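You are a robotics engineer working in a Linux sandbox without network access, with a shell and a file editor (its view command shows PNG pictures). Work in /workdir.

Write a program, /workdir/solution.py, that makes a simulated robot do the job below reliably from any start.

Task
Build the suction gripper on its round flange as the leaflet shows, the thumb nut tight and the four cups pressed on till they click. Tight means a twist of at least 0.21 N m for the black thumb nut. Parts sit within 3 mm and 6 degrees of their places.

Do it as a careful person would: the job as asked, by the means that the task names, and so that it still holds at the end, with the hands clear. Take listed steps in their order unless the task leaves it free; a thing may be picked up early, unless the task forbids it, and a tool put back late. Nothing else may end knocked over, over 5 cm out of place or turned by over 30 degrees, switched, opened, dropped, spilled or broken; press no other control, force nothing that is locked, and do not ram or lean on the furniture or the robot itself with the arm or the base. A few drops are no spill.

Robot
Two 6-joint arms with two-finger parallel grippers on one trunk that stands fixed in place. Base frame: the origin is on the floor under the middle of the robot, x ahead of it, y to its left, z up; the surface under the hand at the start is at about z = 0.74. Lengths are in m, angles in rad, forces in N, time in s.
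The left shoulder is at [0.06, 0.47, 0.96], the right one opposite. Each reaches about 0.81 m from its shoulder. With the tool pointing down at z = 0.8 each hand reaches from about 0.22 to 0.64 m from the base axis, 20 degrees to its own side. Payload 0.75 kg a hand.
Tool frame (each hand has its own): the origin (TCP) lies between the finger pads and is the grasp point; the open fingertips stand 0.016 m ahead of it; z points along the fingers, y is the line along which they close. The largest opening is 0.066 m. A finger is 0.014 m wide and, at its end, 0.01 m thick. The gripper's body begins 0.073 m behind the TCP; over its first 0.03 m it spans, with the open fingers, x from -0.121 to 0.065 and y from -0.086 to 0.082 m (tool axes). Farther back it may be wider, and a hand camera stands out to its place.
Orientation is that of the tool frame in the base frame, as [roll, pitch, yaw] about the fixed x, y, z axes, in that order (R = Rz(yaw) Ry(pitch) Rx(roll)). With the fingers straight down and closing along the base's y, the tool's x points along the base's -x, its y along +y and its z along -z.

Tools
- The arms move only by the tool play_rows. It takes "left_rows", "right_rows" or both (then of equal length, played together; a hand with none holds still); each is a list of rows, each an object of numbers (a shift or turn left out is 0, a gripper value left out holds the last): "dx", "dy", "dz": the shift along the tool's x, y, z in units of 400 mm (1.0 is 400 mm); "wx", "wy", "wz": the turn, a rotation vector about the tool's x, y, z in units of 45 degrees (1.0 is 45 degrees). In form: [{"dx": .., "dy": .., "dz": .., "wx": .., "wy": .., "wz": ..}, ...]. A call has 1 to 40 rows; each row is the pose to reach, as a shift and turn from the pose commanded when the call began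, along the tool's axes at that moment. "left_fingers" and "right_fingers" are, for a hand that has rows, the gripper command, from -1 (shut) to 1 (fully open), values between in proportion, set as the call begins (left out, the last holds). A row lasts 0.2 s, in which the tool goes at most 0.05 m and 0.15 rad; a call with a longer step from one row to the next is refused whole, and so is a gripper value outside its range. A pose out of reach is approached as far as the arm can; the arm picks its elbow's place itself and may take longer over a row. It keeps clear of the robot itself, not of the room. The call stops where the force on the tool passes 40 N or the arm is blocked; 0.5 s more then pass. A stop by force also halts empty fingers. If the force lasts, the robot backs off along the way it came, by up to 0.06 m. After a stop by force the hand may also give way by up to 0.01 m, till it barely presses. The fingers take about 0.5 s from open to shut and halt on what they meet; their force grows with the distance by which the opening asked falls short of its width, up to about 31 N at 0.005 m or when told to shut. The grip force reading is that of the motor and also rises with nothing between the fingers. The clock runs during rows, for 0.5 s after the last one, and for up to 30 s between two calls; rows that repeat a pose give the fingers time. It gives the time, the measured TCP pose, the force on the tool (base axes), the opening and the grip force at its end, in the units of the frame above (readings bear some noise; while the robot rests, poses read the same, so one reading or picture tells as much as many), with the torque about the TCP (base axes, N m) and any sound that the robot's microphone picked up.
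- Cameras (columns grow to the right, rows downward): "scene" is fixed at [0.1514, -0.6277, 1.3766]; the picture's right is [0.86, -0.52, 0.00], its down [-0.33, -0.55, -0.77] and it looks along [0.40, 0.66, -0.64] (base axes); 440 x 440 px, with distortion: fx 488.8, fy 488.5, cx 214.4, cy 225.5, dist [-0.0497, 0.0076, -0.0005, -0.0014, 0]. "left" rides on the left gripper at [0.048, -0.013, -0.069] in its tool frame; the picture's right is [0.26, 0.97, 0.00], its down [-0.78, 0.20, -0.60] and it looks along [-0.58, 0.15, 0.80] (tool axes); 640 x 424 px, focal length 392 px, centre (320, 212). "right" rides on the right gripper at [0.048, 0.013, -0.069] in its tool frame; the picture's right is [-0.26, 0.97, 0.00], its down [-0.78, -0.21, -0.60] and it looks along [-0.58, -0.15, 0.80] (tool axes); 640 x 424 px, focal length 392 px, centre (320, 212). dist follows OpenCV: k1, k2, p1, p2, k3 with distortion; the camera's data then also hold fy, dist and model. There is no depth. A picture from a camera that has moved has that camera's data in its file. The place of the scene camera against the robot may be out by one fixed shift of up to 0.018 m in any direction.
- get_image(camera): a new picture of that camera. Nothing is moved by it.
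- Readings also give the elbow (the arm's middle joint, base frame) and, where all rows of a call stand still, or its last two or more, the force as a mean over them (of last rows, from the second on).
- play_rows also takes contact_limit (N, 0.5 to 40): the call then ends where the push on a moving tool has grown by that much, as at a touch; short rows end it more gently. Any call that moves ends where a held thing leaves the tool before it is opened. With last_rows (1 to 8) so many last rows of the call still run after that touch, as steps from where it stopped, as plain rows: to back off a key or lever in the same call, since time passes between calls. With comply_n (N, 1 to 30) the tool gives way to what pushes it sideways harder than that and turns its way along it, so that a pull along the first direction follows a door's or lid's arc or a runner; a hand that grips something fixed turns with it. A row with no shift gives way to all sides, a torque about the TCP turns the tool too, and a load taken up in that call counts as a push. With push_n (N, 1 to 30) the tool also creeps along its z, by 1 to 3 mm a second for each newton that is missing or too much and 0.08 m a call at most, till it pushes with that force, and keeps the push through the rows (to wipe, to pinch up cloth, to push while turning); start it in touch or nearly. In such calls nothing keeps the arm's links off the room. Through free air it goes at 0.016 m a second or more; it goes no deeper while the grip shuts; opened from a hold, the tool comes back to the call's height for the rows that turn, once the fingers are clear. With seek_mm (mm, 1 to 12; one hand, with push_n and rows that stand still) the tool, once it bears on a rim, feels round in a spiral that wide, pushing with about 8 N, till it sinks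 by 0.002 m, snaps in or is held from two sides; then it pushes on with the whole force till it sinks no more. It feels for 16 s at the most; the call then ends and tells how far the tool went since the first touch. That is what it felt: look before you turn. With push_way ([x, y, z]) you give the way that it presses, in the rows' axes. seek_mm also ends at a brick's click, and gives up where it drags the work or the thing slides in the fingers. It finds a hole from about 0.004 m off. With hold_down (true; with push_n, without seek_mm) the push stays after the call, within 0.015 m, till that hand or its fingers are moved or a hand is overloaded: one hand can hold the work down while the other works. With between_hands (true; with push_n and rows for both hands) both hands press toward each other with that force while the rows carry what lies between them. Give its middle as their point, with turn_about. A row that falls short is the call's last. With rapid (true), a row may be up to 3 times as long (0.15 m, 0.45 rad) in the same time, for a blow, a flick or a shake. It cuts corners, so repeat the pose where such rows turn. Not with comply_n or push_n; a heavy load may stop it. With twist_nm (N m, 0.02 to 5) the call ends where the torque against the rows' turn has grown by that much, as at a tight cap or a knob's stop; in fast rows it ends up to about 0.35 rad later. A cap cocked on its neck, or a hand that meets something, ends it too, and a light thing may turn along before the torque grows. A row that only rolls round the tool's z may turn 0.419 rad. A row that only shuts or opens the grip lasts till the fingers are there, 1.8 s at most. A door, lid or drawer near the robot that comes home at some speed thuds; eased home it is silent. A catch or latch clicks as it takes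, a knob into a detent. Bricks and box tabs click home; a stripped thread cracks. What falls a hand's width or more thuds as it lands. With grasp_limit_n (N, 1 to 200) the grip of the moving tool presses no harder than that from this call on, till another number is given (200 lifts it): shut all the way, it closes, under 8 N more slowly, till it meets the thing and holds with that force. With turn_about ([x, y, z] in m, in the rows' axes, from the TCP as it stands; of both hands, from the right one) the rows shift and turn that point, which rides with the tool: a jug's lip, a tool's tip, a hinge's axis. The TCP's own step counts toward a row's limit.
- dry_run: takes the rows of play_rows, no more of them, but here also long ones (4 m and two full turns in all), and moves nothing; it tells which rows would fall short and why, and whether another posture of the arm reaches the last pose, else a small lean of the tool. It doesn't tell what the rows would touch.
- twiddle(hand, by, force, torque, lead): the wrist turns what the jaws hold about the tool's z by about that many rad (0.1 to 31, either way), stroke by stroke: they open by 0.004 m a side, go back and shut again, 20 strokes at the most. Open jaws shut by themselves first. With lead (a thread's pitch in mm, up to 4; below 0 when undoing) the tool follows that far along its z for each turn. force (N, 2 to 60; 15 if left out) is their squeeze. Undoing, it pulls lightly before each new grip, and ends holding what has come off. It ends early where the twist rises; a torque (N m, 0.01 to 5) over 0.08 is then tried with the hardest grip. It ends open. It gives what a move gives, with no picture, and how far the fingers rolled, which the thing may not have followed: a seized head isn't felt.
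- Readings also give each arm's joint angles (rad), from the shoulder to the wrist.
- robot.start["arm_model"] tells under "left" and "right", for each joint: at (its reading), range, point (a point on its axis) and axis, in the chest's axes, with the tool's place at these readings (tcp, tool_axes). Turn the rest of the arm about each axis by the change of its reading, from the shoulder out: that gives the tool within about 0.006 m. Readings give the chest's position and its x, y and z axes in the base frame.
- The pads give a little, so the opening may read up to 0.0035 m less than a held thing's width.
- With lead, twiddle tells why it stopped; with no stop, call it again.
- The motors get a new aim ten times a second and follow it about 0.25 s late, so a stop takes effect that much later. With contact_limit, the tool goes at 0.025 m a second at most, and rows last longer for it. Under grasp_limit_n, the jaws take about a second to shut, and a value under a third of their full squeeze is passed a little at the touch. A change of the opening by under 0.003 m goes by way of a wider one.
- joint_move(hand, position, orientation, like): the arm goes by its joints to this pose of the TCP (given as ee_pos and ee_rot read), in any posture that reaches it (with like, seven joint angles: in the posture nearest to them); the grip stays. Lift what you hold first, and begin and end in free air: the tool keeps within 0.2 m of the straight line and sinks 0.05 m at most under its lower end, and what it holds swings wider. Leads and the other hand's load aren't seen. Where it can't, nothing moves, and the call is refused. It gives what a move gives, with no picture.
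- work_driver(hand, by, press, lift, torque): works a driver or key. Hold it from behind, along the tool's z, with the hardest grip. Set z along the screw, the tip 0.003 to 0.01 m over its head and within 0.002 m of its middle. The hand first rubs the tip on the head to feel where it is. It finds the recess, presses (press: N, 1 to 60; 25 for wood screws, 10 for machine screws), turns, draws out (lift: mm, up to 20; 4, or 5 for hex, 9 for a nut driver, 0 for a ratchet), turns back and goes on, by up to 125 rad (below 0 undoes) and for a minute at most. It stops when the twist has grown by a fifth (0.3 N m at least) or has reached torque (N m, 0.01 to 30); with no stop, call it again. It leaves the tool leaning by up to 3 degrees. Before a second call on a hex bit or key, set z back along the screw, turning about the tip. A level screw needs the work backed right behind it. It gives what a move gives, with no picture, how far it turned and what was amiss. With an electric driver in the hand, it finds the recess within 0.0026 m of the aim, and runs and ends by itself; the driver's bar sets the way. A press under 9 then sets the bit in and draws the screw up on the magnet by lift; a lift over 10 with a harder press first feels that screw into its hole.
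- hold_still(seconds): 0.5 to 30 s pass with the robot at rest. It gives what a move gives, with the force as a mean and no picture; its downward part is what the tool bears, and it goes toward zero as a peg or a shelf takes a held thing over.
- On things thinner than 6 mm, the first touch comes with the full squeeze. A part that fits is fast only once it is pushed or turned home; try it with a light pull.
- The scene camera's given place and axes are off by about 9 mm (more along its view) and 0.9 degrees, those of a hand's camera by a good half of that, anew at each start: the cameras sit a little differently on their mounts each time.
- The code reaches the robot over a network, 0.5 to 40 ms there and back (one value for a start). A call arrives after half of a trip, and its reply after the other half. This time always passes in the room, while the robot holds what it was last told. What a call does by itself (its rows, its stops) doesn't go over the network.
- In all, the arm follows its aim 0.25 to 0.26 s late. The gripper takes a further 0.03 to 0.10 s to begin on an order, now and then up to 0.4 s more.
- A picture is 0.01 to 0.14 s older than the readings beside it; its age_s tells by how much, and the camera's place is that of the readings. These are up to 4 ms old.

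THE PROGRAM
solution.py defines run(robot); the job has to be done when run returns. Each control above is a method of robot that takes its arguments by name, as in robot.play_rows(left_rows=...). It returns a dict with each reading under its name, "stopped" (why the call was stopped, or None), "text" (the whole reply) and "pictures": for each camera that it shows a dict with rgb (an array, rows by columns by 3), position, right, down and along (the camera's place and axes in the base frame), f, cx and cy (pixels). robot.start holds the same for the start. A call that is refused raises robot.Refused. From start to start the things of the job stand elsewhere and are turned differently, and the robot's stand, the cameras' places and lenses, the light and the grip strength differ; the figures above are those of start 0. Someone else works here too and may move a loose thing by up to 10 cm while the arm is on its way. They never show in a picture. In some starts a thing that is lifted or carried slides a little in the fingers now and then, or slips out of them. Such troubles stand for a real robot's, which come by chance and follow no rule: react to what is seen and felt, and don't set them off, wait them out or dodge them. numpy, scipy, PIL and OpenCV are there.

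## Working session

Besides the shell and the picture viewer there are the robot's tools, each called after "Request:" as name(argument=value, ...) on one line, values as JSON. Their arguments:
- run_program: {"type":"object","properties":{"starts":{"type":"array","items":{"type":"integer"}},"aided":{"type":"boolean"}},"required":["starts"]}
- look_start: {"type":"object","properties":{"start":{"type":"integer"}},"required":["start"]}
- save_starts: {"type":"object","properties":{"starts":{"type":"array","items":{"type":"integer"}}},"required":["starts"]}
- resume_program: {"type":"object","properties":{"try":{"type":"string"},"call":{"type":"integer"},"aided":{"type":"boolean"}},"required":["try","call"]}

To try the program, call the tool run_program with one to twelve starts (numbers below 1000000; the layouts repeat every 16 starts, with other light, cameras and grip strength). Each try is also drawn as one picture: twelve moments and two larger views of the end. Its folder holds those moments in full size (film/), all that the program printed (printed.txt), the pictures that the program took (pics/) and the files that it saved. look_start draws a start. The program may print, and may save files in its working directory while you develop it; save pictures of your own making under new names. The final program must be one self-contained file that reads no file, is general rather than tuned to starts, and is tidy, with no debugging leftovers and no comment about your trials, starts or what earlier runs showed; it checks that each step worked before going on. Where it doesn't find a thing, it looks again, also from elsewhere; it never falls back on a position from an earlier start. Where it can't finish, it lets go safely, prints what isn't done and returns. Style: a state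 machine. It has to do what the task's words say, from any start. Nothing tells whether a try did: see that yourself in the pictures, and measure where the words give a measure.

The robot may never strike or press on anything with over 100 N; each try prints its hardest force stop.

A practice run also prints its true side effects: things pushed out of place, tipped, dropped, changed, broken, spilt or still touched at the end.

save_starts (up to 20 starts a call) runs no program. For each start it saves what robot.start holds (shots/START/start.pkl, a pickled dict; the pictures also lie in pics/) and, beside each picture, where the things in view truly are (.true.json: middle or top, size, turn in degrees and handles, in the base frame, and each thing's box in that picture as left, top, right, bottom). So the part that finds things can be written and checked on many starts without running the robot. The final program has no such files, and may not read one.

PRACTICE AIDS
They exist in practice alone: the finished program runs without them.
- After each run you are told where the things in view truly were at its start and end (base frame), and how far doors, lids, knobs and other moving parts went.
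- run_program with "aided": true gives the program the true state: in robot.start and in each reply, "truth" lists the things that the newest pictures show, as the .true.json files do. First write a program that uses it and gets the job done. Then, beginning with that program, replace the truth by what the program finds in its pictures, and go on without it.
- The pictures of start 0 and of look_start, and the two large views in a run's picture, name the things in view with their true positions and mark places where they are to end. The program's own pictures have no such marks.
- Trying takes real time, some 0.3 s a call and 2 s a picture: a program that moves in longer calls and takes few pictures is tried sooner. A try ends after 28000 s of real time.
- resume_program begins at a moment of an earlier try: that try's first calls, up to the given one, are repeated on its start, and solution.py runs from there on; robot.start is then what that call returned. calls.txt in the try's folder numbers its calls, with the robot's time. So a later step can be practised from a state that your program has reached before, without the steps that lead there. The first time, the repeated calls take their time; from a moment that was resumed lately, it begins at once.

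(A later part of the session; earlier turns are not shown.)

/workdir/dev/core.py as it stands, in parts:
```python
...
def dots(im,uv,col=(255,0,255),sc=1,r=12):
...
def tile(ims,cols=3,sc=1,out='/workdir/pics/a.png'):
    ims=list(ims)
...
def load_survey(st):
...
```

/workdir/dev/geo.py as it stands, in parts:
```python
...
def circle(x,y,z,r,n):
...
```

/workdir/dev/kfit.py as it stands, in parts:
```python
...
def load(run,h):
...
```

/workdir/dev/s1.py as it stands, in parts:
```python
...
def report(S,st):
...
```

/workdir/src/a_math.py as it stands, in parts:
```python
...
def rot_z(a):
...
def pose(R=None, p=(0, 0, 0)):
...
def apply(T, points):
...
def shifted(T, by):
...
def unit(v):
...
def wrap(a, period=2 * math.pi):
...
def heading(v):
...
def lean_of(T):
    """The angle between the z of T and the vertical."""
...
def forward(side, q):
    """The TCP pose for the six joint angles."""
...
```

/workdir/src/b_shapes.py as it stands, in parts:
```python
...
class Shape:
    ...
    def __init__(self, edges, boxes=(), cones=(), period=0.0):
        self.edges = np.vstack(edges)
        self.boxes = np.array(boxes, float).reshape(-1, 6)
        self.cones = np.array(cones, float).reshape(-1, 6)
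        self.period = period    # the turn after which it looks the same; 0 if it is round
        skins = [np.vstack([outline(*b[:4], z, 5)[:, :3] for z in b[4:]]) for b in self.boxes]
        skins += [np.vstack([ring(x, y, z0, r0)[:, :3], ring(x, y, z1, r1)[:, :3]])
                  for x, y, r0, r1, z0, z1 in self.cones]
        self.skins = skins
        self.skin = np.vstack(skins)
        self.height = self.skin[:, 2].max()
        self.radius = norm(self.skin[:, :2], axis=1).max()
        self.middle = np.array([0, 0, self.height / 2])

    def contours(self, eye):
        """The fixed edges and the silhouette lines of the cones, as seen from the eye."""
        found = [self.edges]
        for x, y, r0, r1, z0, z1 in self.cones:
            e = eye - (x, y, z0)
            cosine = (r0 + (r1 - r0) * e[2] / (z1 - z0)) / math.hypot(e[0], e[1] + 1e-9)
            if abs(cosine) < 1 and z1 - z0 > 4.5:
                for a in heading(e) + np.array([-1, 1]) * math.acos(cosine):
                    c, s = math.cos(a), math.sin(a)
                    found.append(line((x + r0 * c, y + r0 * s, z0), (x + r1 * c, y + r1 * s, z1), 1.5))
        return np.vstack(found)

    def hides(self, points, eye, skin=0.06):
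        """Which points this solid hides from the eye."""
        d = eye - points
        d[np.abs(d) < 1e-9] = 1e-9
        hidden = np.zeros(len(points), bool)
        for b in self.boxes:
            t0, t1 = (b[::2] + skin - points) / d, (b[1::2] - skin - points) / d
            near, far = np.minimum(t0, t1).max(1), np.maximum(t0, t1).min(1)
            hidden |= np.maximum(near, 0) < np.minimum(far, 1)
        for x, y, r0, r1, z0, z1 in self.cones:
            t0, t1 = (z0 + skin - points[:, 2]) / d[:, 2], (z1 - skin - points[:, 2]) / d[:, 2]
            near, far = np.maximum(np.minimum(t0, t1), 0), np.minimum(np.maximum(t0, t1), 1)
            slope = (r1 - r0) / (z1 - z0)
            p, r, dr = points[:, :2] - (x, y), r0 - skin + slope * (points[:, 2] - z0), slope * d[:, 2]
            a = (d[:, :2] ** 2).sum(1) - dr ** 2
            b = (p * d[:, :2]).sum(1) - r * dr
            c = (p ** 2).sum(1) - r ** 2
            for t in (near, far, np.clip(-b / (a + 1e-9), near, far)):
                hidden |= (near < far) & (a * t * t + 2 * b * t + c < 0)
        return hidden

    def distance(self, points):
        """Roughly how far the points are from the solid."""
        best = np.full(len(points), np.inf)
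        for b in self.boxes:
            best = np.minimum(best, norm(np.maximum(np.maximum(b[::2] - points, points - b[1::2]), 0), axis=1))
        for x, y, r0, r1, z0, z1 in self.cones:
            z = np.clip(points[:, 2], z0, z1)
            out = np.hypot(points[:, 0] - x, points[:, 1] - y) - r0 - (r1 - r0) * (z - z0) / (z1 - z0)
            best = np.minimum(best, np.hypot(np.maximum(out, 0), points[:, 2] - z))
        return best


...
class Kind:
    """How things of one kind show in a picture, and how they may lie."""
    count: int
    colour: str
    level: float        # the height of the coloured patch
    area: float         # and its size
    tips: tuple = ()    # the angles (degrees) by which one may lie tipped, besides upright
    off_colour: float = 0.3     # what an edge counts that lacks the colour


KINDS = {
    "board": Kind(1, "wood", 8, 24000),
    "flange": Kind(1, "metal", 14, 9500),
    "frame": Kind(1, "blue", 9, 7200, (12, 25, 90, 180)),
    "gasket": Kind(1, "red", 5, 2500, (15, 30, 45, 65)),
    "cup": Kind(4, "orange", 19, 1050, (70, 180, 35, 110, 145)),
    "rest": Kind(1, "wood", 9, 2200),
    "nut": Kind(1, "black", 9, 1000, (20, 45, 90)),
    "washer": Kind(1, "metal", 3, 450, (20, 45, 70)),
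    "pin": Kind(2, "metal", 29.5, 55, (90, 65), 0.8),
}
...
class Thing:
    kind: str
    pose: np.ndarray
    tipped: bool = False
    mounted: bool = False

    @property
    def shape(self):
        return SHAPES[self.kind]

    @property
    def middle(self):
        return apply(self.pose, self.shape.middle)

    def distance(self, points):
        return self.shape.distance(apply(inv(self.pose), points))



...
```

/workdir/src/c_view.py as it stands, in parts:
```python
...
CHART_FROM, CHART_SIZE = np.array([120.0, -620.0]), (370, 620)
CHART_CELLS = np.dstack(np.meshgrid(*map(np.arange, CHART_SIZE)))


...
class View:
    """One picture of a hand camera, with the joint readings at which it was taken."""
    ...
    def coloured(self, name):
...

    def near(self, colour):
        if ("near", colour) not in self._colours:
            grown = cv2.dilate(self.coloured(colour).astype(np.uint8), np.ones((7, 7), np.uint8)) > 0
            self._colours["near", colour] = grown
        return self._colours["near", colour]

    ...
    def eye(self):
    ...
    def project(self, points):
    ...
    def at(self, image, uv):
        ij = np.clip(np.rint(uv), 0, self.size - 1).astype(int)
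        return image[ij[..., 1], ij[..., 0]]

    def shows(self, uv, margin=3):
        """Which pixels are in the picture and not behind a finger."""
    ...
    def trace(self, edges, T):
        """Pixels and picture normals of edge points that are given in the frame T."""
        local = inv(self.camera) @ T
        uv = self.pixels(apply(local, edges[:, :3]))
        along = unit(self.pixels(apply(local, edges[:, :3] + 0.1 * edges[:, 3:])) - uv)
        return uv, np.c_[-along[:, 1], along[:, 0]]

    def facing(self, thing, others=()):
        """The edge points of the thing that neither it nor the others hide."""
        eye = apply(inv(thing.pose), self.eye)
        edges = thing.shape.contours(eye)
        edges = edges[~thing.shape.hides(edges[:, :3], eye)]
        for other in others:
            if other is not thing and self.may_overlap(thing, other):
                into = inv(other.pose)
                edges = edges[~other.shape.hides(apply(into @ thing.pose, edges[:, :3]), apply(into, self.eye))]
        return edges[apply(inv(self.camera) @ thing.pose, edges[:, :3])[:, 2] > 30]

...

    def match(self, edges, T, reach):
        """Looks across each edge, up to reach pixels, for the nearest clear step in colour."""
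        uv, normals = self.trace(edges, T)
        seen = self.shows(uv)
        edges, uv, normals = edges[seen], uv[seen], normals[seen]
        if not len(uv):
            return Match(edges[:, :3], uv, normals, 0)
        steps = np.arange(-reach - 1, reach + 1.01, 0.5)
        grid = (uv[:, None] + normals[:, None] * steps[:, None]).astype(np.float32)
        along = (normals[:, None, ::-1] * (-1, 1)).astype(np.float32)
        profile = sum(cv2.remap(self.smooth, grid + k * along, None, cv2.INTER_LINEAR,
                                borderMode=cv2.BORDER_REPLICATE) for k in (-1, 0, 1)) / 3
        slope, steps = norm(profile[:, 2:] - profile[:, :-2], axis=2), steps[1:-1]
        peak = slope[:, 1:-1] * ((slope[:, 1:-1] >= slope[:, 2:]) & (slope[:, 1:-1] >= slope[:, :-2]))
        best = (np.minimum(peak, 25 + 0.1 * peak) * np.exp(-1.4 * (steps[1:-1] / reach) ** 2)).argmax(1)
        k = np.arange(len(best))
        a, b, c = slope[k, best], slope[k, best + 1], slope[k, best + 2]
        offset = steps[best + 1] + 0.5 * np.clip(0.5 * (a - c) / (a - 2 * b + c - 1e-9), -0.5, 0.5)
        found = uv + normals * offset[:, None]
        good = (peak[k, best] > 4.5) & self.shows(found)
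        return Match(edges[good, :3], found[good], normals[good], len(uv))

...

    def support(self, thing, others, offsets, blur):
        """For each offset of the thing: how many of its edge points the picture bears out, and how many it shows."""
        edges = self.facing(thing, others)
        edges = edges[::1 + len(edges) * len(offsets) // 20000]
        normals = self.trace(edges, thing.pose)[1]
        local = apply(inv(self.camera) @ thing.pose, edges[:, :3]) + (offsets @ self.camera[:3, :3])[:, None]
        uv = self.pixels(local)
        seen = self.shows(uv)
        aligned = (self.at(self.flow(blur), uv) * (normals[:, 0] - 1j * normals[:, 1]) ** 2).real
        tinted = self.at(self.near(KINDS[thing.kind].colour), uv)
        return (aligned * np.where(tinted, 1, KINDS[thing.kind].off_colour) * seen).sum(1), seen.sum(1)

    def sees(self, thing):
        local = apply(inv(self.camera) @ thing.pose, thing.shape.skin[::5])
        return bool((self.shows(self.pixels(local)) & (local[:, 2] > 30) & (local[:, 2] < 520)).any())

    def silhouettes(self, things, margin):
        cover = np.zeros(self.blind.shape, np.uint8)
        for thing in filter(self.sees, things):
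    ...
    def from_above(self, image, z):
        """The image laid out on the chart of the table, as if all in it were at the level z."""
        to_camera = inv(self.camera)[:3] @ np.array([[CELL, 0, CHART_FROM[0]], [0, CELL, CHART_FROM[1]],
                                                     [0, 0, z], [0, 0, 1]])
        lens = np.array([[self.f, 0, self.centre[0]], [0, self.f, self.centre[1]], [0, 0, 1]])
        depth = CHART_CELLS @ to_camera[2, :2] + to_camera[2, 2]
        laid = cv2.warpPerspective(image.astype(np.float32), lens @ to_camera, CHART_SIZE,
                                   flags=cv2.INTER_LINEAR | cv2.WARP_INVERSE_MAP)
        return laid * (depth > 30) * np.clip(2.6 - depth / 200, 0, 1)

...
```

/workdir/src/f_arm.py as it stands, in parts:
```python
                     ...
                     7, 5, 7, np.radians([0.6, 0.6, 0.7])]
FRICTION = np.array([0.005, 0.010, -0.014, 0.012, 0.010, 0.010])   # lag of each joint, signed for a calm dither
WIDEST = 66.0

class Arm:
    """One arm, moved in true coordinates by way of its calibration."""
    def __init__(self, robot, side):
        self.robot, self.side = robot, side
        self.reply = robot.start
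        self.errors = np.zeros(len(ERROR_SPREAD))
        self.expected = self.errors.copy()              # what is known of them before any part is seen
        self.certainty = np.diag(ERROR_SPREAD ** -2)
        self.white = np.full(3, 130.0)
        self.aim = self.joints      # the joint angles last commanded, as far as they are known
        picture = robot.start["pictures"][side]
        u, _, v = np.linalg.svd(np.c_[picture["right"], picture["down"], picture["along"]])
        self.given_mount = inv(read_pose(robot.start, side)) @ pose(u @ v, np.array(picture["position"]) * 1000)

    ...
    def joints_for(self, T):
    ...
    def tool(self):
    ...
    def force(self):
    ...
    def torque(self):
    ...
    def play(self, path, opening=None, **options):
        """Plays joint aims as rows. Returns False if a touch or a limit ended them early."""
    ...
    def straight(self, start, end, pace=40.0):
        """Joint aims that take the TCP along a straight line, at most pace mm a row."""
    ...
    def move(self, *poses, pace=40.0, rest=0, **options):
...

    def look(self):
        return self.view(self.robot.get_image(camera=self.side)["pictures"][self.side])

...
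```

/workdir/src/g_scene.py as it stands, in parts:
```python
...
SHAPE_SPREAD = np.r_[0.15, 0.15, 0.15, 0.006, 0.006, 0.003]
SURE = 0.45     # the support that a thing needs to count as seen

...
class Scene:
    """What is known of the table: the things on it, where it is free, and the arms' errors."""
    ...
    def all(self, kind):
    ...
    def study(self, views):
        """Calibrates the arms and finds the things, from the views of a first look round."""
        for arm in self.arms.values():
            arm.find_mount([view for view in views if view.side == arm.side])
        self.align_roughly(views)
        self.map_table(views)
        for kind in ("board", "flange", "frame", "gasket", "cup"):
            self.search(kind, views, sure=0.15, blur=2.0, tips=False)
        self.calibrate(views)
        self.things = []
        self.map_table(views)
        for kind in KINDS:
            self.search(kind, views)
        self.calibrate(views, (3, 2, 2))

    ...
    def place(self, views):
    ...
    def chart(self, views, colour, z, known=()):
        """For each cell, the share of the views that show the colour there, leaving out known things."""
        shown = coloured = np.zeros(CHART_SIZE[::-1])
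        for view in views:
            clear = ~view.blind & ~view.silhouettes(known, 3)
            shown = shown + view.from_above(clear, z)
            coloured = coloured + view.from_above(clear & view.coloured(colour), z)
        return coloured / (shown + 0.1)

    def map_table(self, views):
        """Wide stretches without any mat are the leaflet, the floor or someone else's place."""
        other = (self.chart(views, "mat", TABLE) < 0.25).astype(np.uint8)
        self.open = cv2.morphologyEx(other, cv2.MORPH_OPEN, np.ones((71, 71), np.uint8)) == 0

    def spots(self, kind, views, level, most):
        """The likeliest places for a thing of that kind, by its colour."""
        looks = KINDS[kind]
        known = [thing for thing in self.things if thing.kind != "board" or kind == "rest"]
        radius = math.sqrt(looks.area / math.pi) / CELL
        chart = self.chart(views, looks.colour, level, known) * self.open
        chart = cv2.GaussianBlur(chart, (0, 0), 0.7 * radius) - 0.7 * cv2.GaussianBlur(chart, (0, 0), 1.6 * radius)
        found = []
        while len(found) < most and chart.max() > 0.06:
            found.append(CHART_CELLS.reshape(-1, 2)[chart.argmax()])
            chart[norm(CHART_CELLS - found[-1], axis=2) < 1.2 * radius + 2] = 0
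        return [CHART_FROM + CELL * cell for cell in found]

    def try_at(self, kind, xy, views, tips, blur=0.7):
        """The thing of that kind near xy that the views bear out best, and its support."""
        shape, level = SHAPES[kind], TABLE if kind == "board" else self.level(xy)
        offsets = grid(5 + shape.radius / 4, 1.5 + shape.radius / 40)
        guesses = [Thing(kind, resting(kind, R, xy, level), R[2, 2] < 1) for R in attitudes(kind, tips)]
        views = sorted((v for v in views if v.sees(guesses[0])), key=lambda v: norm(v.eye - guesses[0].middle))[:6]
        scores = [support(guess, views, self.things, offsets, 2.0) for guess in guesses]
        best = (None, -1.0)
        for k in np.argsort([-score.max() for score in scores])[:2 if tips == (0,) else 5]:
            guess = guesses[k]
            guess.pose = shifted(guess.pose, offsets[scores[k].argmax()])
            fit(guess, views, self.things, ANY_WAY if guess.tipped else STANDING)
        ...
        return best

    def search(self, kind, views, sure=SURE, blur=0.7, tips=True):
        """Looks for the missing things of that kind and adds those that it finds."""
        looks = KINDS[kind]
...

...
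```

```bash
cd /workdir; export OMP_NUM_THREADS=1 OPENBLAS_NUM_THREADS=1; python3 - <<'E'
s=open('src/b_shapes.py').read()
i=s.index('    def contours(self'); j=s.index('    def distance(self, points):\n        """Roughly')
s=s[:i]+'''    def contours(self, eye):
        """The fixed edges and the silhouette lines of the cones, as seen from the eye."""
        x, y, r, z, slope = self.flanks
        ex, ey = eye[0] - x, eye[1] - y
        cosine = (r + slope * (eye[2] - z)) / (np.hypot(ex, ey) + 1e-9)
        angles = np.arctan2(ey, ex) + np.array([[-1], [1]]) * np.arccos(np.minimum(np.maximum(cosine, -1), 1))
        c, s = np.cos(angles), np.sin(angles)
        flanks = np.stack([x + r * c, y + r * s, z + 0 * c, slope * c, slope * s, 1 + 0 * c], -1)
        return np.concatenate([self.edges, *flanks[:, np.abs(cosine) < 1]])

    def hides(self, points, eye, skin=0.06):
        """Which points this solid hides from the eye."""
        p = points.T
        d = eye[:, None] - p + 1e-9
        hidden = np.zeros(len(points), bool)
        if len(self.boxes):
            t0, t1 = (self.boxes[:, ::2, None] + skin - p) / d, (self.boxes[:, 1::2, None] - skin - p) / d
            near, far = np.minimum(t0, t1).max(1), np.maximum(t0, t1).min(1)
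            hidden |= (np.maximum(near, 0) < np.minimum(far, 1)).any(0)
        if len(self.cones):
            x, y, r0, r1, z0, z1 = self.cones.T[:, :, None]
            t0, t1 = (z0 + skin - p[2]) / d[2], (z1 - skin - p[2]) / d[2]
            near, far = np.maximum(np.minimum(t0, t1), 0), np.minimum(np.maximum(t0, t1), 1)
            slope = (r1 - r0) / (z1 - z0)
            x, y, r, dr = p[0] - x, p[1] - y, r0 - skin + slope * (p[2] - z0), slope * d[2]
            a, b, c = d[0] ** 2 + d[1] ** 2 - dr ** 2, x * d[0] + y * d[1] - r * dr, x * x + y * y - r * r
            t = np.array([near, far, np.minimum(np.maximum(-b / (a + 1e-9), near), far)])
            hidden |= ((near < far) & (((a * t + 2 * b) * t + c).min(0) < 0)).any(0)
        return hidden

'''+s[j:]
s=s.replace('''        self.skins = skins
''','''        self.flanks = np.array([(x, y, r0 + (r1 - r0) * (z - z0) / (z1 - z0), z, (r1 - r0) / (z1 - z0))
                                for x, y, r0, r1, z0, z1 in self.cones if z1 - z0 > 4.5
                                for z in np.arange(z0 + 0.8, z1 - 0.5, 1.5)]).reshape(-1, 5).T
        self.skins = skins
''')
s=s.replace('''        self.middle = np.array([0, 0, self.height / 2])
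''','''        self.middle = np.array([0, 0, self.height / 2])
        self.size = math.hypot(self.radius, self.height / 2)
''')
open('src/b_shapes.py','w').write(s)
s=open('src/c_view.py').read()
i=s.index('        for other in others:\n            if other is not thing and'); j=s.index('    def match(self')
s=s[:i]+'''        for other in self.in_front(thing, others):
            into = inv(other.pose)
            edges = edges[~other.shape.hides(apply(into @ thing.pose, edges[:, :3]), apply(into, self.eye))]
        return edges[apply(inv(self.camera) @ thing.pose, edges[:, :3])[:, 2] > 30]

    def in_front(self, thing, others):
        """Those of the others that may hide some of the thing."""
        things = [thing] + [other for other in others if other is not thing]
        rays = np.array([t.middle for t in things]) - self.eye
        spread = np.array([t.shape.size for t in things]) / norm(rays, axis=1)
        overlap = norm(unit(rays) - unit(rays[0]), axis=1) < 1.1 * (spread + spread[0])
        return [other for other, near in zip(things[1:], overlap[1:]) if near]

'''+s[j:]
i=s.index('    def support(self'); j=s.index('    def sees(self')
s=s[:i]+'''    def support(self, thing, others, offsets, blur):
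        """For each offset of the thing: how many of its edge points the picture bears out, and how many it shows."""
        edges = self.facing(thing, others)
        if not len(edges):
            return np.zeros((2, len(offsets)))
        edges = edges[::1 + len(edges) * len(offsets) // 12000]
        normals = self.trace(edges, thing.pose)[1]
        points = apply(inv(self.camera) @ thing.pose, edges[:, :3]).T.astype(np.float32)
        x, y, z = points[:, None] + (offsets @ self.camera[:3, :3]).T.astype(np.float32)[:, :, None]
        z = np.maximum(z, 1) / np.float32(self.f)
        u, v = x / z + np.float32(self.centre[0]), y / z + np.float32(self.centre[1])
        flow = cv2.remap(self.flow(blur).view(np.float32).reshape(*self.blind.shape, 2), u, v, cv2.INTER_NEAREST)
        tint = cv2.remap(self.tint(KINDS[thing.kind].colour), u, v, cv2.INTER_NEAREST)
        weights = np.array([0, KINDS[thing.kind].off_colour, 1], np.float32)[tint]
        turn = (normals[:, 0] + 1j * normals[:, 1]) ** 2
        return ((flow[..., 0] * weights) @ turn.real + (flow[..., 1] * weights) @ turn.imag), (tint > 0).sum(1)

'''+s[j:]
i=s.index('    def near(self'); j=s.index('    @property\n    def eye')
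s=s[:i]+'''    def tint(self, colour):
        """2 on or next to that colour, 0 behind the fingers, 1 elsewhere."""
        if ("tint", colour) not in self._colours:
            grown = cv2.dilate(self.coloured(colour).astype(np.uint8), np.ones((7, 7), np.uint8))
            self._colours["tint", colour] = (grown + 1) * ~self.blind
        return self._colours["tint", colour]

'''+s[j:]
s=s.replace('''        ij = np.clip(np.rint(uv), 0, self.size - 1).astype(int)''','''        ij = np.minimum(np.maximum(uv + 0.5, 0), self.size - 1).astype(int)''')
s=s.replace("return uv, np.c_[-along[:, 1], along[:, 0]]","return uv, along[:, ::-1] * (-1, 1)")
s=s.replace('''        depth = CHART_CELLS @ to_camera[2, :2] + to_camera[2, 2]
''','''        a, b, c = to_camera[2].astype(np.float32)
        depth = a * np.arange(CHART_SIZE[0], dtype=np.float32) + b * np.arange(CHART_SIZE[1], dtype=np.float32)[:, None] + c
''').replace("return laid * (depth > 30) * np.clip(2.6 - depth / 200, 0, 1)","return laid * (np.maximum(np.minimum(2.6 - depth / 200, 1), 0) * (depth > 30))[..., None]")
open('src/c_view.py','w').write(s)
s=open('src/g_scene.py').read()
i=s.index('        shown = coloured ='); j=s.index('    def map_table')
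s=s[:i]+'''        total = np.zeros(CHART_SIZE[::-1] + (2,), np.float32)
        for view in views:
            clear = ~view.blind & ~view.silhouettes(known, 3)
            total += view.from_above(np.dstack([clear & view.coloured(colour), clear]), z)
        return total[..., 0] / (total[..., 1] + 0.1)

'''+s[j:]
s=s.replace('''            chart[norm(CHART_CELLS - found[-1], axis=2) < 1.2 * radius + 2] = 0''','''            cv2.circle(chart, found[-1].tolist(), int(1.2 * radius + 2), 0, -1)''')
s=s.replace("found.append(CHART_CELLS.reshape(-1, 2)[chart.argmax()])","found.append(np.array(cv2.minMaxLoc(chart)[3]))")
s=s.replace("scores = [support(guess, views, self.things, offsets, 2.0)","scores = [support(guess, views[:4], self.things, offsets, 2.0)")
open('src/g_scene.py','w').write(s)
s=open('src/c_view.py').read()
s=s.replace("CHART_CELLS = np.dstack(np.meshgrid(*map(np.arange, CHART_SIZE)))\n","")
open('src/c_view.py','w').write(s)
E
cd dev; cat > s2.py <<'E'
from s1 import *
st=int(sys.argv[1]); arms,V=load_survey(st)
for a in arms.values(): a.errors[:]=0; a.certainty=np.diag(ERROR_SPREAD**-2)
S=Scene(arms); o=S.try_at
def tr(kind,xy,views,tips,blur=.7):
    t=time.time(); r=o(kind,xy,views,tips,blur); print(kind,xy,len(tips),'%.2f'%r[1],r[0].middle.round(),'%.0f'%np.degrees(lean_of(r[0].pose)),'%.1fs'%(time.time()-t)) if blur<1 and kind in sys.argv[2:] else 0; return r
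S.try_at=tr; t=time.time(); S.study(V); print(time.time()-t); report(S,st)
E
python3 s2.py 1 nut gasket pin washer cup
```

```text
gasket [540. 170.] 1 0.39 [540. 167. 742.] 0 0.3s
gasket [510. 150.] 1 0.16 [523. 157. 742.] 0 0.3s
gasket [570. 190.] 1 0.25 [560. 184. 742.] 0 0.3s
gasket [540. 170.] 4 0.88 [537. 169. 751.] 14 2.0s
gasket [510. 150.] 4 0.53 [515. 156. 756.] 15 1.6s
gasket [570. 190.] 4 0.45 [559. 183. 744.] 14 1.7s
cup [544.  28.] 1 0.83 [542.  28. 754.] 0 0.1s
cup [ 564. -152.] 1 0.81 [ 562. -150.  754.] 0 0.1s
cup [458.  98.] 1 0.85 [456.  98. 754.] 0 0.1s
cup [ 314. -148.] 1 0.80 [ 314. -149.  754.] 0 0.1s
cup [ 316. -172.] 1 0.06 [ 316. -165.  754.] 0 0.1s
cup [526.  44.] 1 0.08 [533.  36. 754.] 0 0.1s
nut [ 378. -542.] 1 0.36 [ 382. -544.  747.] 0 0.0s
nut [144. -20.] 1 0.01 [151. -22. 747.] 0 0.1s
nut [ 450. -620.] 1 0.26 [ 452. -628.  748.] 0 0.0s
nut [ 378. -542.] 3 0.56 [ 381. -551.  743.] 50 0.2s
nut [144. -20.] 3 0.32 [150. -19. 752.] 49 0.7s
nut [ 450. -620.] 3 0.40 [ 454. -612.  760.] 54 0.2s
washer [ 392. -496.] 1 0.21 [ 389. -489.  742.] 0 0.0s
washer [ 372. -192.] 1 0.87 [ 371. -193.  742.] 0 0.1s
washer [ 388. -514.] 1 0.04 [ 382. -514.  742.] 0 0.0s
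pin [280. -26.] 1 0.60 [281. -25. 754.] 0 0.1s
pin [ 416. -578.] 1 0.00 [ 421. -577.  754.] 0 0.0s
pin [ 424. -238.] 1 0.63 [ 424. -238.  754.] 0 0.1s
pin [ 454. -580.] 1 -0.03 [ 457. -578.  754.] 0 0.0s
pin [ 418. -568.] 1 0.08 [ 423. -571.  754.] 0 0.0s
pin [ 454. -568.] 1 -0.06 [ 457. -569.  754.] 0 0.0s
pin [ 460. -604.] 1 0.17 [ 467. -606.  754.] 0 0.0s
pin [658. 352.] 1 0.15 [662. 356. 754.] 0 0.0s
pin [638. -54.] 1 0.47 [640. -54. 754.] 0 0.1s
pin [ 414. -612.] 1 0.13 [ 418. -617.  754.] 0 0.0s
pin [640.  18.] 1 -0.16 [645.  22. 754.] 0 0.1s
pin [640.   8.] 1 0.02 [644.   5. 754.] 0 0.1s
pin [280. -26.] 1 0.60 [281. -25. 754.] 0 0.1s
pin [ 416. -578.] 1 0.00 [ 421. -577.  754.] 0 0.0s
pin [ 454. -580.] 1 -0.03 [ 457. -578.  754.] 0 0.0s
pin [ 418. -568.] 1 0.08 [ 423. -571.  754.] 0 0.0s
pin [ 454. -568.] 1 -0.06 [ 457. -569.  754.] 0 0.0s
pin [ 460. -604.] 1 0.17 [ 467. -606.  754.] 0 0.0s
pin [638. -54.] 1 0.47 [640. -54. 754.] 0 0.1s
pin [ 414. -612.] 1 0.13 [ 418. -617.  754.] 0 0.0s
pin [640.  18.] 1 -0.16 [645.  22. 754.] 0 0.1s
pin [280. -26.] 2 0.23 [283. -20. 752.] 57 0.6s
pin [ 416. -578.] 2 0.22 [ 413. -586.  750.] 69 0.1s
pin [ 454. -580.] 2 0.22 [ 451. -586.  751.] 60 0.1s
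pin [ 418. -568.] 2 0.13 [ 427. -575.  740.] 105 0.1s
pin [ 454. -568.] 2 0.11 [ 447. -573.  751.] 56 0.1s
pin [ 460. -604.] 2 0.38 [ 453. -605.  751.] 61 0.1s
pin [638. -54.] 2 0.44 [644. -57. 752.] 55 0.5s
pin [ 414. -612.] 2 0.33 [ 412. -608.  749.] 62 0.1s
pin [640.  18.] 2 0.46 [638.  21. 751.] 64 0.5s
39.16152548789978
1 n=13 sc 0.9995 [-1.3  1.4] boa 0.87 0.0|fla 0.87 0.2|fra 0.66 0.2|gas 0.88 0.3 T13/14|cup 0.85 0.6|cup 0.83 0.3|cup 0.81 0.6|cup 0.80 0.7|res 0.77 0.3|nut 0.56 710.5 T51/0|was 0.87 0.2|pin 0.63 0.2|pin 0.60 0.3
```

```bash
cd /workdir; export OMP_NUM_THREADS=1 OPENBLAS_NUM_THREADS=1; python3 - <<'E'
s=open('src/g_scene.py').read()
i=s.index('    def search(self'); 
s=s[:i]+'''    def search(self, kind, views, rough=False):
        """Looks for the missing things of that kind, upright ones first, and adds those that it finds."""
        looks = KINDS[kind]
        while len(self.all(kind)) < looks.count:
            before = len(self.things)
            spots = self.spots(kind, views, looks.count - len(self.all(kind)) + (0 if rough else 5))
            found = []
            for xy in spots:
                found.append(self.try_at(kind, xy, views, (0,), 2.0 if rough else 0.7))
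                self.admit(*found[-1], 0.2 if rough else looks.clear)
                if len(self.all(kind)) == looks.count:
                    return
            if len(self.things) > before:
                continue
            for xy in spots[:3] if looks.tips and not rough else ():
                thing, score = self.try_at(kind, xy, views, looks.tips)
                found.append((thing, score - 0.12))
                if score > looks.clear + 0.12:
                    break
            if not found or not self.admit(*max(found, key=lambda pair: pair[1]), SURE):
                return

    def admit(self, thing, score, needed):
        """Adds the thing if it is borne out well enough and lies neither in another nor in the table."""
        crowds = any(other.distance(thing.middle[None])[0] < 1 for other in self.things if other.kind != "board")
        if score < needed or crowds or apply(thing.pose, thing.shape.skin)[:, 2].min() < TABLE - 3:
            return False
        thing.score = score
        self.things.append(thing)
        return True
'''
i=s.index('    def map_table'); j=s.index('    def try_at')
s=s[:i]+'''    def map_table(self, views):
        """Wide stretches without any mat are the leaflet, the floor or someone else's place."""
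        other = (self.chart(views, "mat", TABLE) < 0.25).astype(np.uint8)
        wide = cv2.morphologyEx(other, cv2.MORPH_OPEN, np.ones((71, 71), np.uint8))
        for _ in range(6):
            wide = cv2.dilate(wide, np.ones((5, 5), np.uint8)) & other
        self.open = cv2.dilate(wide, np.ones((5, 5), np.uint8)) == 0

    def spots(self, kind, views, most):
        """The likeliest places for a thing of that kind, by its colour."""
        looks = KINDS[kind]
        known = [thing for thing in self.things if thing.kind != "board" or kind == "rest"]
        radius = math.sqrt(looks.area / math.pi) / CELL
        likely = np.zeros(CHART_SIZE[::-1], np.float32)
        for level in (looks.level, looks.level + 8, 7) if kind == "pin" else (looks.level,):
            chart = self.chart(views, looks.colour, TABLE + level, known)
            patch = cv2.GaussianBlur(chart * self.open, (0, 0), 0.7 * radius)
            likely = np.maximum(likely, patch - cv2.GaussianBlur(chart, (0, 0), 1.6 * radius + 2))
        likely *= self.open & (np.abs(CHART_FROM[1] + CELL * np.arange(CHART_SIZE[1])) < 520)[:, None]
        found = []
        while len(found) < most and likely.max() > 0.04:
            found.append(cv2.minMaxLoc(likely)[3])
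            cv2.circle(likely, found[-1], int(1.5 * radius + 2), 0, -1)
        return [CHART_FROM + CELL * np.array(cell) for cell in found]

'''+s[j:]
s=s.replace("self.search(kind, views, sure=0.15, blur=2.0, tips=False)","self.search(kind, views, rough=True)").replace("SURE = 0.45 ","SURE = 0.42 ")
open('src/g_scene.py','w').write(s)
s=open('src/b_shapes.py').read()
s=s.replace('''    off_colour: float''','''    clear: float = 0.7          # the support beyond which no other pose need be tried
    off_colour: float''').replace("(12, 25, 90, 180))","(12, 25, 90, 180), 0.55)").replace("(20, 45, 90))","(20, 45, 90), 0.5)").replace("(90, 65), 0.8)","(90, 65), 0.5, 0.8)").replace('"wood", 9, 2200)','"wood", 9, 2200, (), 0.6)')
open('src/b_shapes.py','w').write(s)
E
cd dev; (python3 s1.py 1 16 19 21 22 23 > o1.txt 2>&1 &  python3 s1.py 26 27 28 29 30 31 > o2.txt 2>&1; wait; cat o1.txt o2.txt)
```

```text
23s 1 n=13 sc 0.9992 [-1.4  1.5] boa 0.86 0.1|fla 0.87 0.2|fra 0.66 0.3|gas 0.76 0.2 T13/14|cup 0.83 0.2|cup 0.81 0.7|cup 0.85 0.5|cup 0.80 0.8|res 0.77 0.4|nut 0.61 0.7|was 0.87 0.2|pin 0.60 0.2|pin 0.63 0.2
18s 16 n=13 sc 0.9984 [-4.3 -6.4] boa 0.87 0.2|fla 0.86 0.5|fra 0.69 0.5|gas 0.85 0.0|cup 0.80 0.5|cup 0.84 0.5|cup 0.83 0.5|cup 0.83 0.3|res 0.79 0.2|nut 0.74 0.4|was 0.89 0.2|pin 0.52 0.4|pin 0.65 0.3
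20s 19 n=13 sc 0.9984 [ 4.  -3.4] boa 0.86 0.1|fla 0.90 0.1|fra 0.69 0.5|gas 0.77 0.8 T21/22|cup 0.85 0.5|cup 0.85 0.2|cup 0.82 0.3|cup 0.88 0.3|res 0.81 0.4|nut 0.74 0.7|was 0.90 0.2|pin 0.68 0.3|pin 0.61 0.4
15s 21 n=13 sc 0.9992 [ 0.5 -2.4] boa 0.83 0.4|fla 0.86 0.3|fra 0.68 0.3|gas 0.86 0.1|cup 0.78 0.5|cup 0.82 0.3|cup 0.80 0.1|cup 0.80 0.4|res 0.80 0.1|nut 0.65 0.6|was 0.85 0.3|pin 0.66 0.1|pin 0.60 0.3
25s 22 n=13 sc 0.9992 [-0.6  0.3] boa 0.85 0.3|fla 0.87 0.6|fra 0.72 0.3|gas 0.88 0.1|cup 0.80 0.7|cup 0.86 0.4|cup 0.69 0.4|cup 0.65 0.2 T147/147|res 0.81 0.2|nut 0.75 0.2|was 0.89 0.2|pin 0.62 0.2|pin 0.65 0.4
20s 23 n=13 sc 1.0001 [ 1.4 -1.5] boa 0.82 0.1|fla 0.88 0.3|fra 0.65 0.4|gas 0.90 0.2|cup 0.80 0.4|cup 0.81 0.3|cup 0.82 0.4|cup 0.80 0.2|res 0.82 0.3|nut 0.71 0.6|was 0.90 0.3|pin 0.64 0.2|pin 0.57 0.4
20s 26 n=13 sc 0.9988 [ 4.5 -4.1] boa 0.84 0.4|fla 0.87 0.4|fra 0.68 0.3|gas 0.88 0.3|cup 0.85 0.2|cup 0.85 0.5|cup 0.80 0.4|cup 0.81 0.1|res 0.80 0.2|nut 0.71 0.4|was 0.90 0.1|pin 0.63 0.2|pin 0.63 0.2
20s 27 n=13 sc 0.9996 [ 6.3 -0.7] boa 0.79 0.3|fla 0.84 0.2|fra 0.74 0.3|gas 0.71 0.3 T37/38|cup 0.87 0.5|cup 0.85 0.3|cup 0.80 0.4|cup 0.84 0.4|res 0.76 0.1|nut 0.73 0.1|was 0.82 0.4|pin 0.61 1.4|pin 0.63 0.5
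18s 28 n=13 sc 0.9997 [ 1.3 -0.1] boa 0.79 0.3|fla 0.84 0.2|fra 0.68 0.3|gas 0.89 0.3|cup 0.86 0.3|cup 0.83 0.3|cup 0.78 0.5|cup 0.84 0.4|res 0.79 0.1|nut 0.70 0.7|was 0.85 0.3|pin 0.64 0.3|pin 0.63 0.2
16s 29 n=13 sc 0.9997 [-5.4  2.6] boa 0.83 0.4|fla 0.88 0.2|fra 0.70 0.3|gas 0.89 0.6|cup 0.84 0.8|cup 0.79 0.4|cup 0.80 0.2|cup 0.80 0.4|res 0.83 0.2|nut 0.68 0.6|was 0.93 0.1|pin 0.64 0.7|pin 0.65 0.3
20s 30 n=13 sc 0.9980 [2.1 2.3] boa 0.85 0.3|fla 0.88 0.2|fra 0.70 0.8|gas 0.85 0.1|cup 0.82 0.3|cup 0.85 0.2|cup 0.82 0.3|cup 0.59 0.2 T69/70|res 0.81 0.2|nut 0.77 0.1|was 0.90 0.1|pin 0.62 0.2|pin 0.62 0.6
21s 31 n=13 sc 0.9996 [-4.5 -0.8] boa 0.85 0.1|fla 0.87 0.5|fra 0.64 0.3|gas 0.86 0.4|cup 0.82 0.2|cup 0.82 0.3|cup 0.83 0.5|cup 0.82 0.3|res 0.80 0.1|nut 0.66 0.2|was 0.86 0.1|pin 0.66 0.4|pin 0.61 0.1
```

```bash
cd /workdir; export OMP_NUM_THREADS=1 OPENBLAS_NUM_THREADS=1
cd dev; cat > fr2.py <<'E'
from core import *
def jac(h,q): T=forward(h,q); return np.array([gap(T,forward(h,q+d*1e-5)) for d in np.eye(6)]).T/1e-5*np.array([.001]*3+[1]*3)[:,None]
for st in(21,26,28):
    A=pickle.load(open(f'../runs/008_start{st}/fric.pkl','rb'))
    L=[l for l in A if l[0] not in('start','survey')]; h=L[0][1]
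    for k in(0,28):
        tau=np.array([jac(h,l[3]).T@np.r_[l[4],l[5]] for l in L[k:k+28]]); lag=np.array([l[2]-l[3] for l in L[k:k+28]])
        print(st,k,[ '%.0f r%.2f [%.2f %.2f]'%(np.polyfit(lag[:,j],tau[:,j],1)[0],np.corrcoef(lag[:,j],tau[:,j])[0,1],tau[:,j].min(),tau[:,j].max()) for j in range(6)])
print(np.c_[lag*1000,tau].round(2)[12:])
E
python3 fr2.py; head -12 ../runs/008_start21/calls.txt | cut -c1-200
```

```text
21 0 ['-23 r-0.34 [-0.53 0.44]', '-33 r-0.66 [-0.73 1.17]', '-91 r-0.74 [-1.25 1.17]', '-12 r-0.26 [-0.36 0.25]', '-64 r-0.71 [-0.81 0.66]', '-3 r-0.40 [-0.08 0.07]']
21 28 ['-18 r-0.17 [-0.52 0.54]', '-35 r-0.75 [-0.99 1.15]', '-100 r-0.65 [-1.51 1.31]', '-10 r-0.21 [-0.25 0.21]', '-22 r-0.21 [-1.04 0.82]', '-1 r-0.09 [-0.03 0.05]']
26 0 ['-36 r-0.33 [-0.35 0.45]', '-32 r-0.76 [-0.57 0.83]', '-62 r-0.78 [-1.14 1.36]', '-14 r-0.31 [-0.21 0.29]', '-31 r-0.57 [-0.75 0.76]', '-3 r-0.32 [-0.04 0.06]']
26 28 ['-13 r-0.15 [-0.64 0.40]', '-44 r-0.53 [-1.21 1.29]', '-69 r-0.52 [-0.93 1.96]', '-23 r-0.40 [-0.25 0.20]', '5 r0.05 [-0.71 1.42]', '0 r0.01 [-0.04 0.06]']
28 0 ['3 r0.08 [-0.20 0.23]', '-42 r-0.82 [-0.59 1.01]', '-92 r-0.80 [-1.55 1.11]', '-14 r-0.53 [-0.16 0.16]', '-48 r-0.74 [-1.00 0.25]', '-2 r-0.34 [-0.04 0.05]']
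28 28 ['5 r0.04 [-0.52 0.49]', '-32 r-0.75 [-0.85 1.16]', '-109 r-0.87 [-1.46 1.39]', '-3 r-0.09 [-0.18 0.19]', '4 r0.05 [-1.02 0.66]', '-4 r-0.34 [-0.07 0.07]']
[[  0.76 -13.64  -9.11   1.03   6.56  -0.25  -0.07   1.04   0.79  -0.07  -0.03  -0.01]
 [  0.25 -17.08  -9.86   1.75   7.66  -0.99  -0.13   0.86   0.65  -0.07  -0.02  -0.02]
 [  0.14 -16.62 -12.99   1.74  10.35  -1.08   0.21   1.16   0.91   0.09   0.02   0.  ]
 [  0.78 -16.86  -5.95   4.86   7.78   5.53  -0.33   0.66   0.13  -0.14  -0.31  -0.02]
 [  1.32 -16.21  -1.47   3.92   4.31   2.32   0.09   0.24  -0.67   0.02  -0.61  -0.01]
 [  2.71 -15.51   3.68   1.52   4.4    2.33  -0.23   0.28  -1.15  -0.15  -1.02  -0.01]
 [  0.81 -14.7    2.82   6.     5.6    3.89   0.49  -0.13  -1.32   0.19  -0.97   0.01]
 [  3.04 -15.14   3.57   0.57   4.61   7.54   0.36  -0.3   -1.46   0.1   -0.95  -0.07]
 [  0.18 -14.21  -3.62  -5.56  -1.12   1.74   0.02   0.68   0.06   0.05  -0.27   0.02]
 [ -3.12 -14.44  -7.48   1.23  -2.56  -1.42  -0.06   0.55   0.     0.04  -0.18   0.04]
 [ -3.72 -13.56  -7.66  -0.72  -2.7   -0.27  -0.16   0.78   0.35  -0.03  -0.02   0.01]
 [ -2.54 -12.73 -10.1   -4.41  -3.31  -2.8    0.14   1.     0.21   0.06  -0.23   0.  ]
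 [  0.7  -13.47 -10.53  -8.79  -3.33   5.93  -0.22   0.86   0.55  -0.07   0.09   0.02]
 [ -1.9  -13.16  -4.    -2.72   0.84  -1.65  -0.28   0.33  -0.42  -0.08  -0.37   0.01]
 [ -3.11 -11.94  -6.98  -3.97  -3.73   1.54   0.09   0.95   0.83   0.07   0.2    0.02]
 [ -2.12 -11.24  -3.82  -4.76  -4.52   2.8   -0.02   0.77   0.52   0.02   0.03   0.02]]
1 3.0 s play_rows
2 5.9 s play_rows
3 8.7 s play_rows
4 8.7 s get_image
5 12.2 s play_rows
6 12.2 s get_image
7 15.6 s play_rows
8 15.6 s get_image
9 21.2 s play_rows
10 21.2 s get_image
11 23.1 s play_rows
12 23.1 s get_image
```

```bash
cd /workdir; export OMP_NUM_THREADS=1 OPENBLAS_NUM_THREADS=1; python3 - <<'E'
s=open('src/f_arm.py').read()
s=s.replace('''FRICTION = np.array([0.005, 0.010, -0.014, 0.012, 0.010, 0.010])   # lag of each joint, signed for a calm dither
''','''FRICTION = np.array([2.2, 11, 4.5, 2.5, 3, 2.5]) / 1000     # how far each joint trails its aim, at the least
NEAR_ENOUGH = np.array([0.5, 1.2, 1.2, 2, 1.5, 4]) / 1000
''')
s=s.replace('''    def look(self):''','''    def settle(self, T, across=0.5, along=1.0, tries=8, pace=40.0, **options):
        """Moves till the readings show the pose T, by aiming each joint beyond it as far as its friction needs."""
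        goal, last = self.joints_for(T), None
        for _ in range(tries):
            miss = goal - self.joints
            aim = goal + self.bias + FRICTION * np.sign(miss) * (np.abs(miss) > NEAR_ENOUGH)
            if not self.play(self.straight(self.aim, aim, pace) + [aim], **options):
                return False
            self.bias = self.bias + np.clip(goal - self.joints, -0.012, 0.012) * 0.8
            self.error = error = gap(T, self.tool)
            tip = error[:3] + np.cross(error[3:], T[:3, 2] * 25)
            log("   settle", tip.round(1), (error[3:] * 1000).round(), (self.bias * 1000).round())
            if norm(tip[:2]) < across and abs(tip[2]) < along and norm(error[3:]) < 0.012:
                break
        return True

    def look(self):''')
s=s.replace("        self.white = np.full(3, 130.0)\n","        self.white = np.full(3, 130.0)\n        self.bias = np.zeros(6)     # by how much the joints' aims have to lead their readings, apart from friction\n")
open('src/f_arm.py','w').write(s)
E
cat >> dev/core.py <<'E'

LOG=[None]
def log(*a):
    if LOG[0]: print(*a,file=LOG[0],flush=True)
class Counted:
    def __init__(s,robot,n=0): s.r,s.n,s.start,s.Refused=robot,n,robot.start,robot.Refused; s.f=open('replies.txt','w')
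    def __getattr__(s,k):
        if k.startswith('__'): raise AttributeError(k)
        def call(**kw):
            r=getattr(s.r,k)(**kw); s.n+=1; s.last=r
            print('#',s.n,k,{a:(len(b) if a.endswith('rows') and isinstance(b,list) else b) for a,b in kw.items()},file=s.f)
            if k!='get_image': print('  ',' | '.join(l for l in r['text'].split('\n') if not any(w in l for w in('joint angles','elbow','chest','_ee_','wrist_torque')))[:700],file=s.f)
            s.f.flush(); return r
        return call
def checkpoint(robot,state,name=None):
    import copyreg,io
    class P(pickle.Pickler):
        def persistent_id(s,o): return 'robot' if o is robot else None
    with open(f'ck_{name or robot.n}.pkl','wb') as f: P(f).dump((robot.n,state))
    log('checkpoint',name,robot.n)
def restore(robot,path):
    class U(pickle.Unpickler):
        def persistent_load(s,p): return robot
    n,state=U(open('/workdir/runs/'+path,'rb')).load()
    if robot is not None: robot.n=n
    return state
def _vstate(s): return {k:v for k,v in s.__dict__.items() if k not in('smooth','_flow','_colours')}
def _vset(s,d): s.__dict__.update(d); s._flow,s._colours={},{}; s.smooth=cv2.GaussianBlur(np.sqrt(s.rgb.astype(np.float32)+8)*22,(0,0),0.7)
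View.__getstate__=_vstate; View.__setstate__=_vset
def overlay(v,things,sc=1):
    im=cv2.resize(v.rgb,None,fx=sc,fy=sc,interpolation=cv2.INTER_CUBIC) if sc!=1 else v.rgb.copy()
    for t in filter(v.sees,things): dots(im,v.project(apply(t.pose,v.facing(t,things)[:,:3])),sc=sc)
    return im
def guarded(fn):
    def run(robot):
        LOG[0]=open('log.txt','w')
        try: fn(Counted(robot))
        except Exception as e:
            import traceback; log(traceback.format_exc()); print("ERR",repr(e)[:200])
    return run
SURVEY=[(270,320,940,-15,30),(280,360,920,-20,-45),(380,230,960,5,-95),(470,310,900,-20,30),(420,120,920,-20,30),(500,40,930,25,105),(270,30,930,-15,-15)]
def do_survey(robot):
    arms={h:Arm(robot,h) for h in('left','right')}; V=[a.view(robot.start['pictures'][h]) for h,a in arms.items()]
    for h,s in(('left',1),('right',-1)): arms[h].move(arms[h].facing((300,s*400,1000)))
    for h,s in(('left',1),('right',-1)):
        a=arms[h]
        for x,y,z,l,r in SURVEY: a.move(a.facing((x,s*y,z),deg(l),deg(s*r)),rest=2); V.append(a.look())
        a.move(a.facing((300,s*400,1000)))
    S=Scene(arms); S.study(V); return S,V
def at_tip(R,p): return pose(R,np.asarray(p,float)-R@TIP)
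def down(yaw): return rot_z(yaw)@DOWN
def state(a): return ('tip',apply(a.tool,TIP).round(1),'F',a.force.round(1),'M',a.torque.round(2),'w %.1f'%a.opening,'g',a.reply[a.side+'_grip_force'],a.reply['stopped'])
SNAPS=[]
def snap(a,things):
    v=a.look(); SNAPS.append((v,[Thing(t.kind,t.pose.copy()) for t in things])); pickle.dump(SNAPS,open('snaps.pkl','wb')); return v
E
cat > dev/snaps.py <<'E'
from core import *
import sys
S=pickle.load(open(f'/workdir/runs/{sys.argv[1]}/snaps.pkl','rb')); sel=eval('S['+sys.argv[2]+']') if ':' in sys.argv[2] else [S[int(k)] for k in sys.argv[2].split(',')]
crop=len(sys.argv)>4
tile([(overlay(v,t,2)[:500,250:1050] if crop else overlay(v,t)) for v,t in sel],int(sys.argv[3]),float(sys.argv[4]) if crop else .8)
E
cat > solution.py <<'E'
import sys; sys.path.insert(0,'/workdir/dev')
from core import *
@guarded
def run(robot):
    S,V=do_survey(robot); checkpoint(robot,(S,V),'survey')
    a=S.arms['left']; fl=S.all('flange')[0]; pin=min(S.all('pin'),key=lambda t:-t.pose[1,3])
    yaw=heading(fl.pose[:3,0]); yaw=wrap(yaw-heading(fl.pose[:2,3]-SHOULDER['left'][:2]),math.pi)+heading(fl.pose[:2,3]-SHOULDER['left'][:2])
    G=at_tip(down(yaw),pin.pose[:3,3]+UP*18)
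    a.move(shifted(G,UP*130),opening=30); a.move(shifted(G,UP*45),rest=1); log(*state(a))
    v=snap(a,S.things); p0=pin.pose.copy(); fit(pin,[v],S.things,STANDING); log('pin',gap(p0,pin.pose),support(pin,[v],S.things))
    G=at_tip(down(yaw),pin.pose[:3,3]+UP*18)
    a.settle(shifted(G,UP*18)); log(*state(a)); a.settle(G); log(*state(a)); snap(a,S.things)
    a.play([a.aim]*4,opening=0); log(*state(a)); held=inv(a.tool)@pin.pose; snap(a,S.things); checkpoint(robot,(S,held,pin),'gripped')
    a.move(shifted(G,UP*110),rest=1); pin.pose=a.tool@held; log(*state(a)); snap(a,S.things)
    hole=apply(fl.pose,[HOLE_X,0,BLOCK_TOP]); P=pose(None,hole)@pose(pin.pose[:3,:3]*0+rot_z(heading(pin.pose[:3,0])))@inv(held)
    a.move(shifted(P,UP*65)); a.settle(shifted(P,UP*25),1,3); pin.pose=a.tool@held; v=snap(a,S.things)
    p0=fl.pose.copy(); fit(fl,[v],S.things,STANDING); log('flange',gap(p0,fl.pose),support(fl,[v],S.things))
    hole=apply(fl.pose,[HOLE_X,0,BLOCK_TOP]); P=pose(None,hole)@pose(rot_z(heading(pin.pose[:3,0])))@inv(held)
    a.settle(shifted(P,UP*3)); pin.pose=a.tool@held; log(*state(a),(pin.pose[:3,3]-hole).round(1)); snap(a,S.things); checkpoint(robot,(S,held,pin),'over')
    a.play([a.aim]*5,push_n=8,seek_mm=4); pin.pose=a.tool@held; log(*state(a),(pin.pose[:3,3]-hole).round(1)); snap(a,S.things)
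    a.aim=a.joints; a.play([a.aim]*3,opening=20); log(*state(a)); snap(a,S.things)
    a.move(shifted(a.tool,UP*50),rest=1); log(*state(a),(a.aim-a.joints)*1000); snap(a,S.things)
E
```

```text
(no output)
```

Request:
run_program(starts=[30])

```text
start 30: the program ran to its end; ended at 122 s after 62 calls; force stops 0; side effects: none; picture: runs/009_start30/film.png
truly, at the start (base frame, m): gripper flange middle [0.402, 0.155, 0.777], turned -12.0 degrees; dowel pin middle [0.496, 0.157, 0.755], turned -103.0 degrees; dowel pin middle [0.519, 0.106, 0.755], turned -121.0 degrees; red gasket middle [0.285, 0.134, 0.742], turned -55.0 degrees; blue cup frame middle [0.442, 0.313, 0.758], turned -15.0 degrees; thick washer middle [0.292, 0.025, 0.742], turned -159.0 degrees; black thumb nut middle [0.293, -0.143, 0.747], turned -124.0 degrees; orange suction cup middle [0.305, 0.23, 0.754], turned 77.0 degrees; orange suction cup middle [0.355, -0.06, 0.753], turned 34.0 degrees; orange suction cup middle [0.498, -0.261, 0.754], turned 136.0 degrees; orange suction cup middle [0.527, 0.066, 0.754], turned 6.0 degrees; wooden rest block middle [0.325, 0.3, 0.747], turned -90.0 degrees; wooden parts board middle [0.431, -0.08, 0.749], turned -93.0 degrees; gripper leaflet middle [0.692, 0.143, 0.873], turned -99.0 degrees
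truly, at the end (base frame, m): gripper flange middle [0.402, 0.155, 0.777], turned -12.0 degrees; dowel pin middle [0.379, 0.155, 0.797], turned -105.0 degrees; dowel pin middle [0.519, 0.106, 0.755], turned -121.0 degrees; red gasket middle [0.285, 0.134, 0.742], turned -55.0 degrees; blue cup frame middle [0.442, 0.313, 0.758], turned -15.0 degrees; thick washer middle [0.292, 0.025, 0.742], turned -159.0 degrees; black thumb nut middle [0.293, -0.143, 0.747], turned -124.0 degrees; orange suction cup middle [0.305, 0.23, 0.754], turned 77.0 degrees; orange suction cup middle [0.355, -0.06, 0.753], turned 34.0 degrees; orange suction cup middle [0.498, -0.261, 0.754], turned 136.0 degrees; orange suction cup middle [0.527, 0.066, 0.754], turned 6.0 degrees; wooden rest block middle [0.325, 0.3, 0.747], turned -90.0 degrees; wooden parts board middle [0.431, -0.08, 0.749], turned -93.0 degrees; new element middle [0.395, -0.49, 0.767], turned -90.0 degrees; gripper leaflet middle [0.692, 0.143, 0.873], turned -99.0 degrees; clogged element middle [0.435, -0.64, 0.799], turned -90.0 degrees
```

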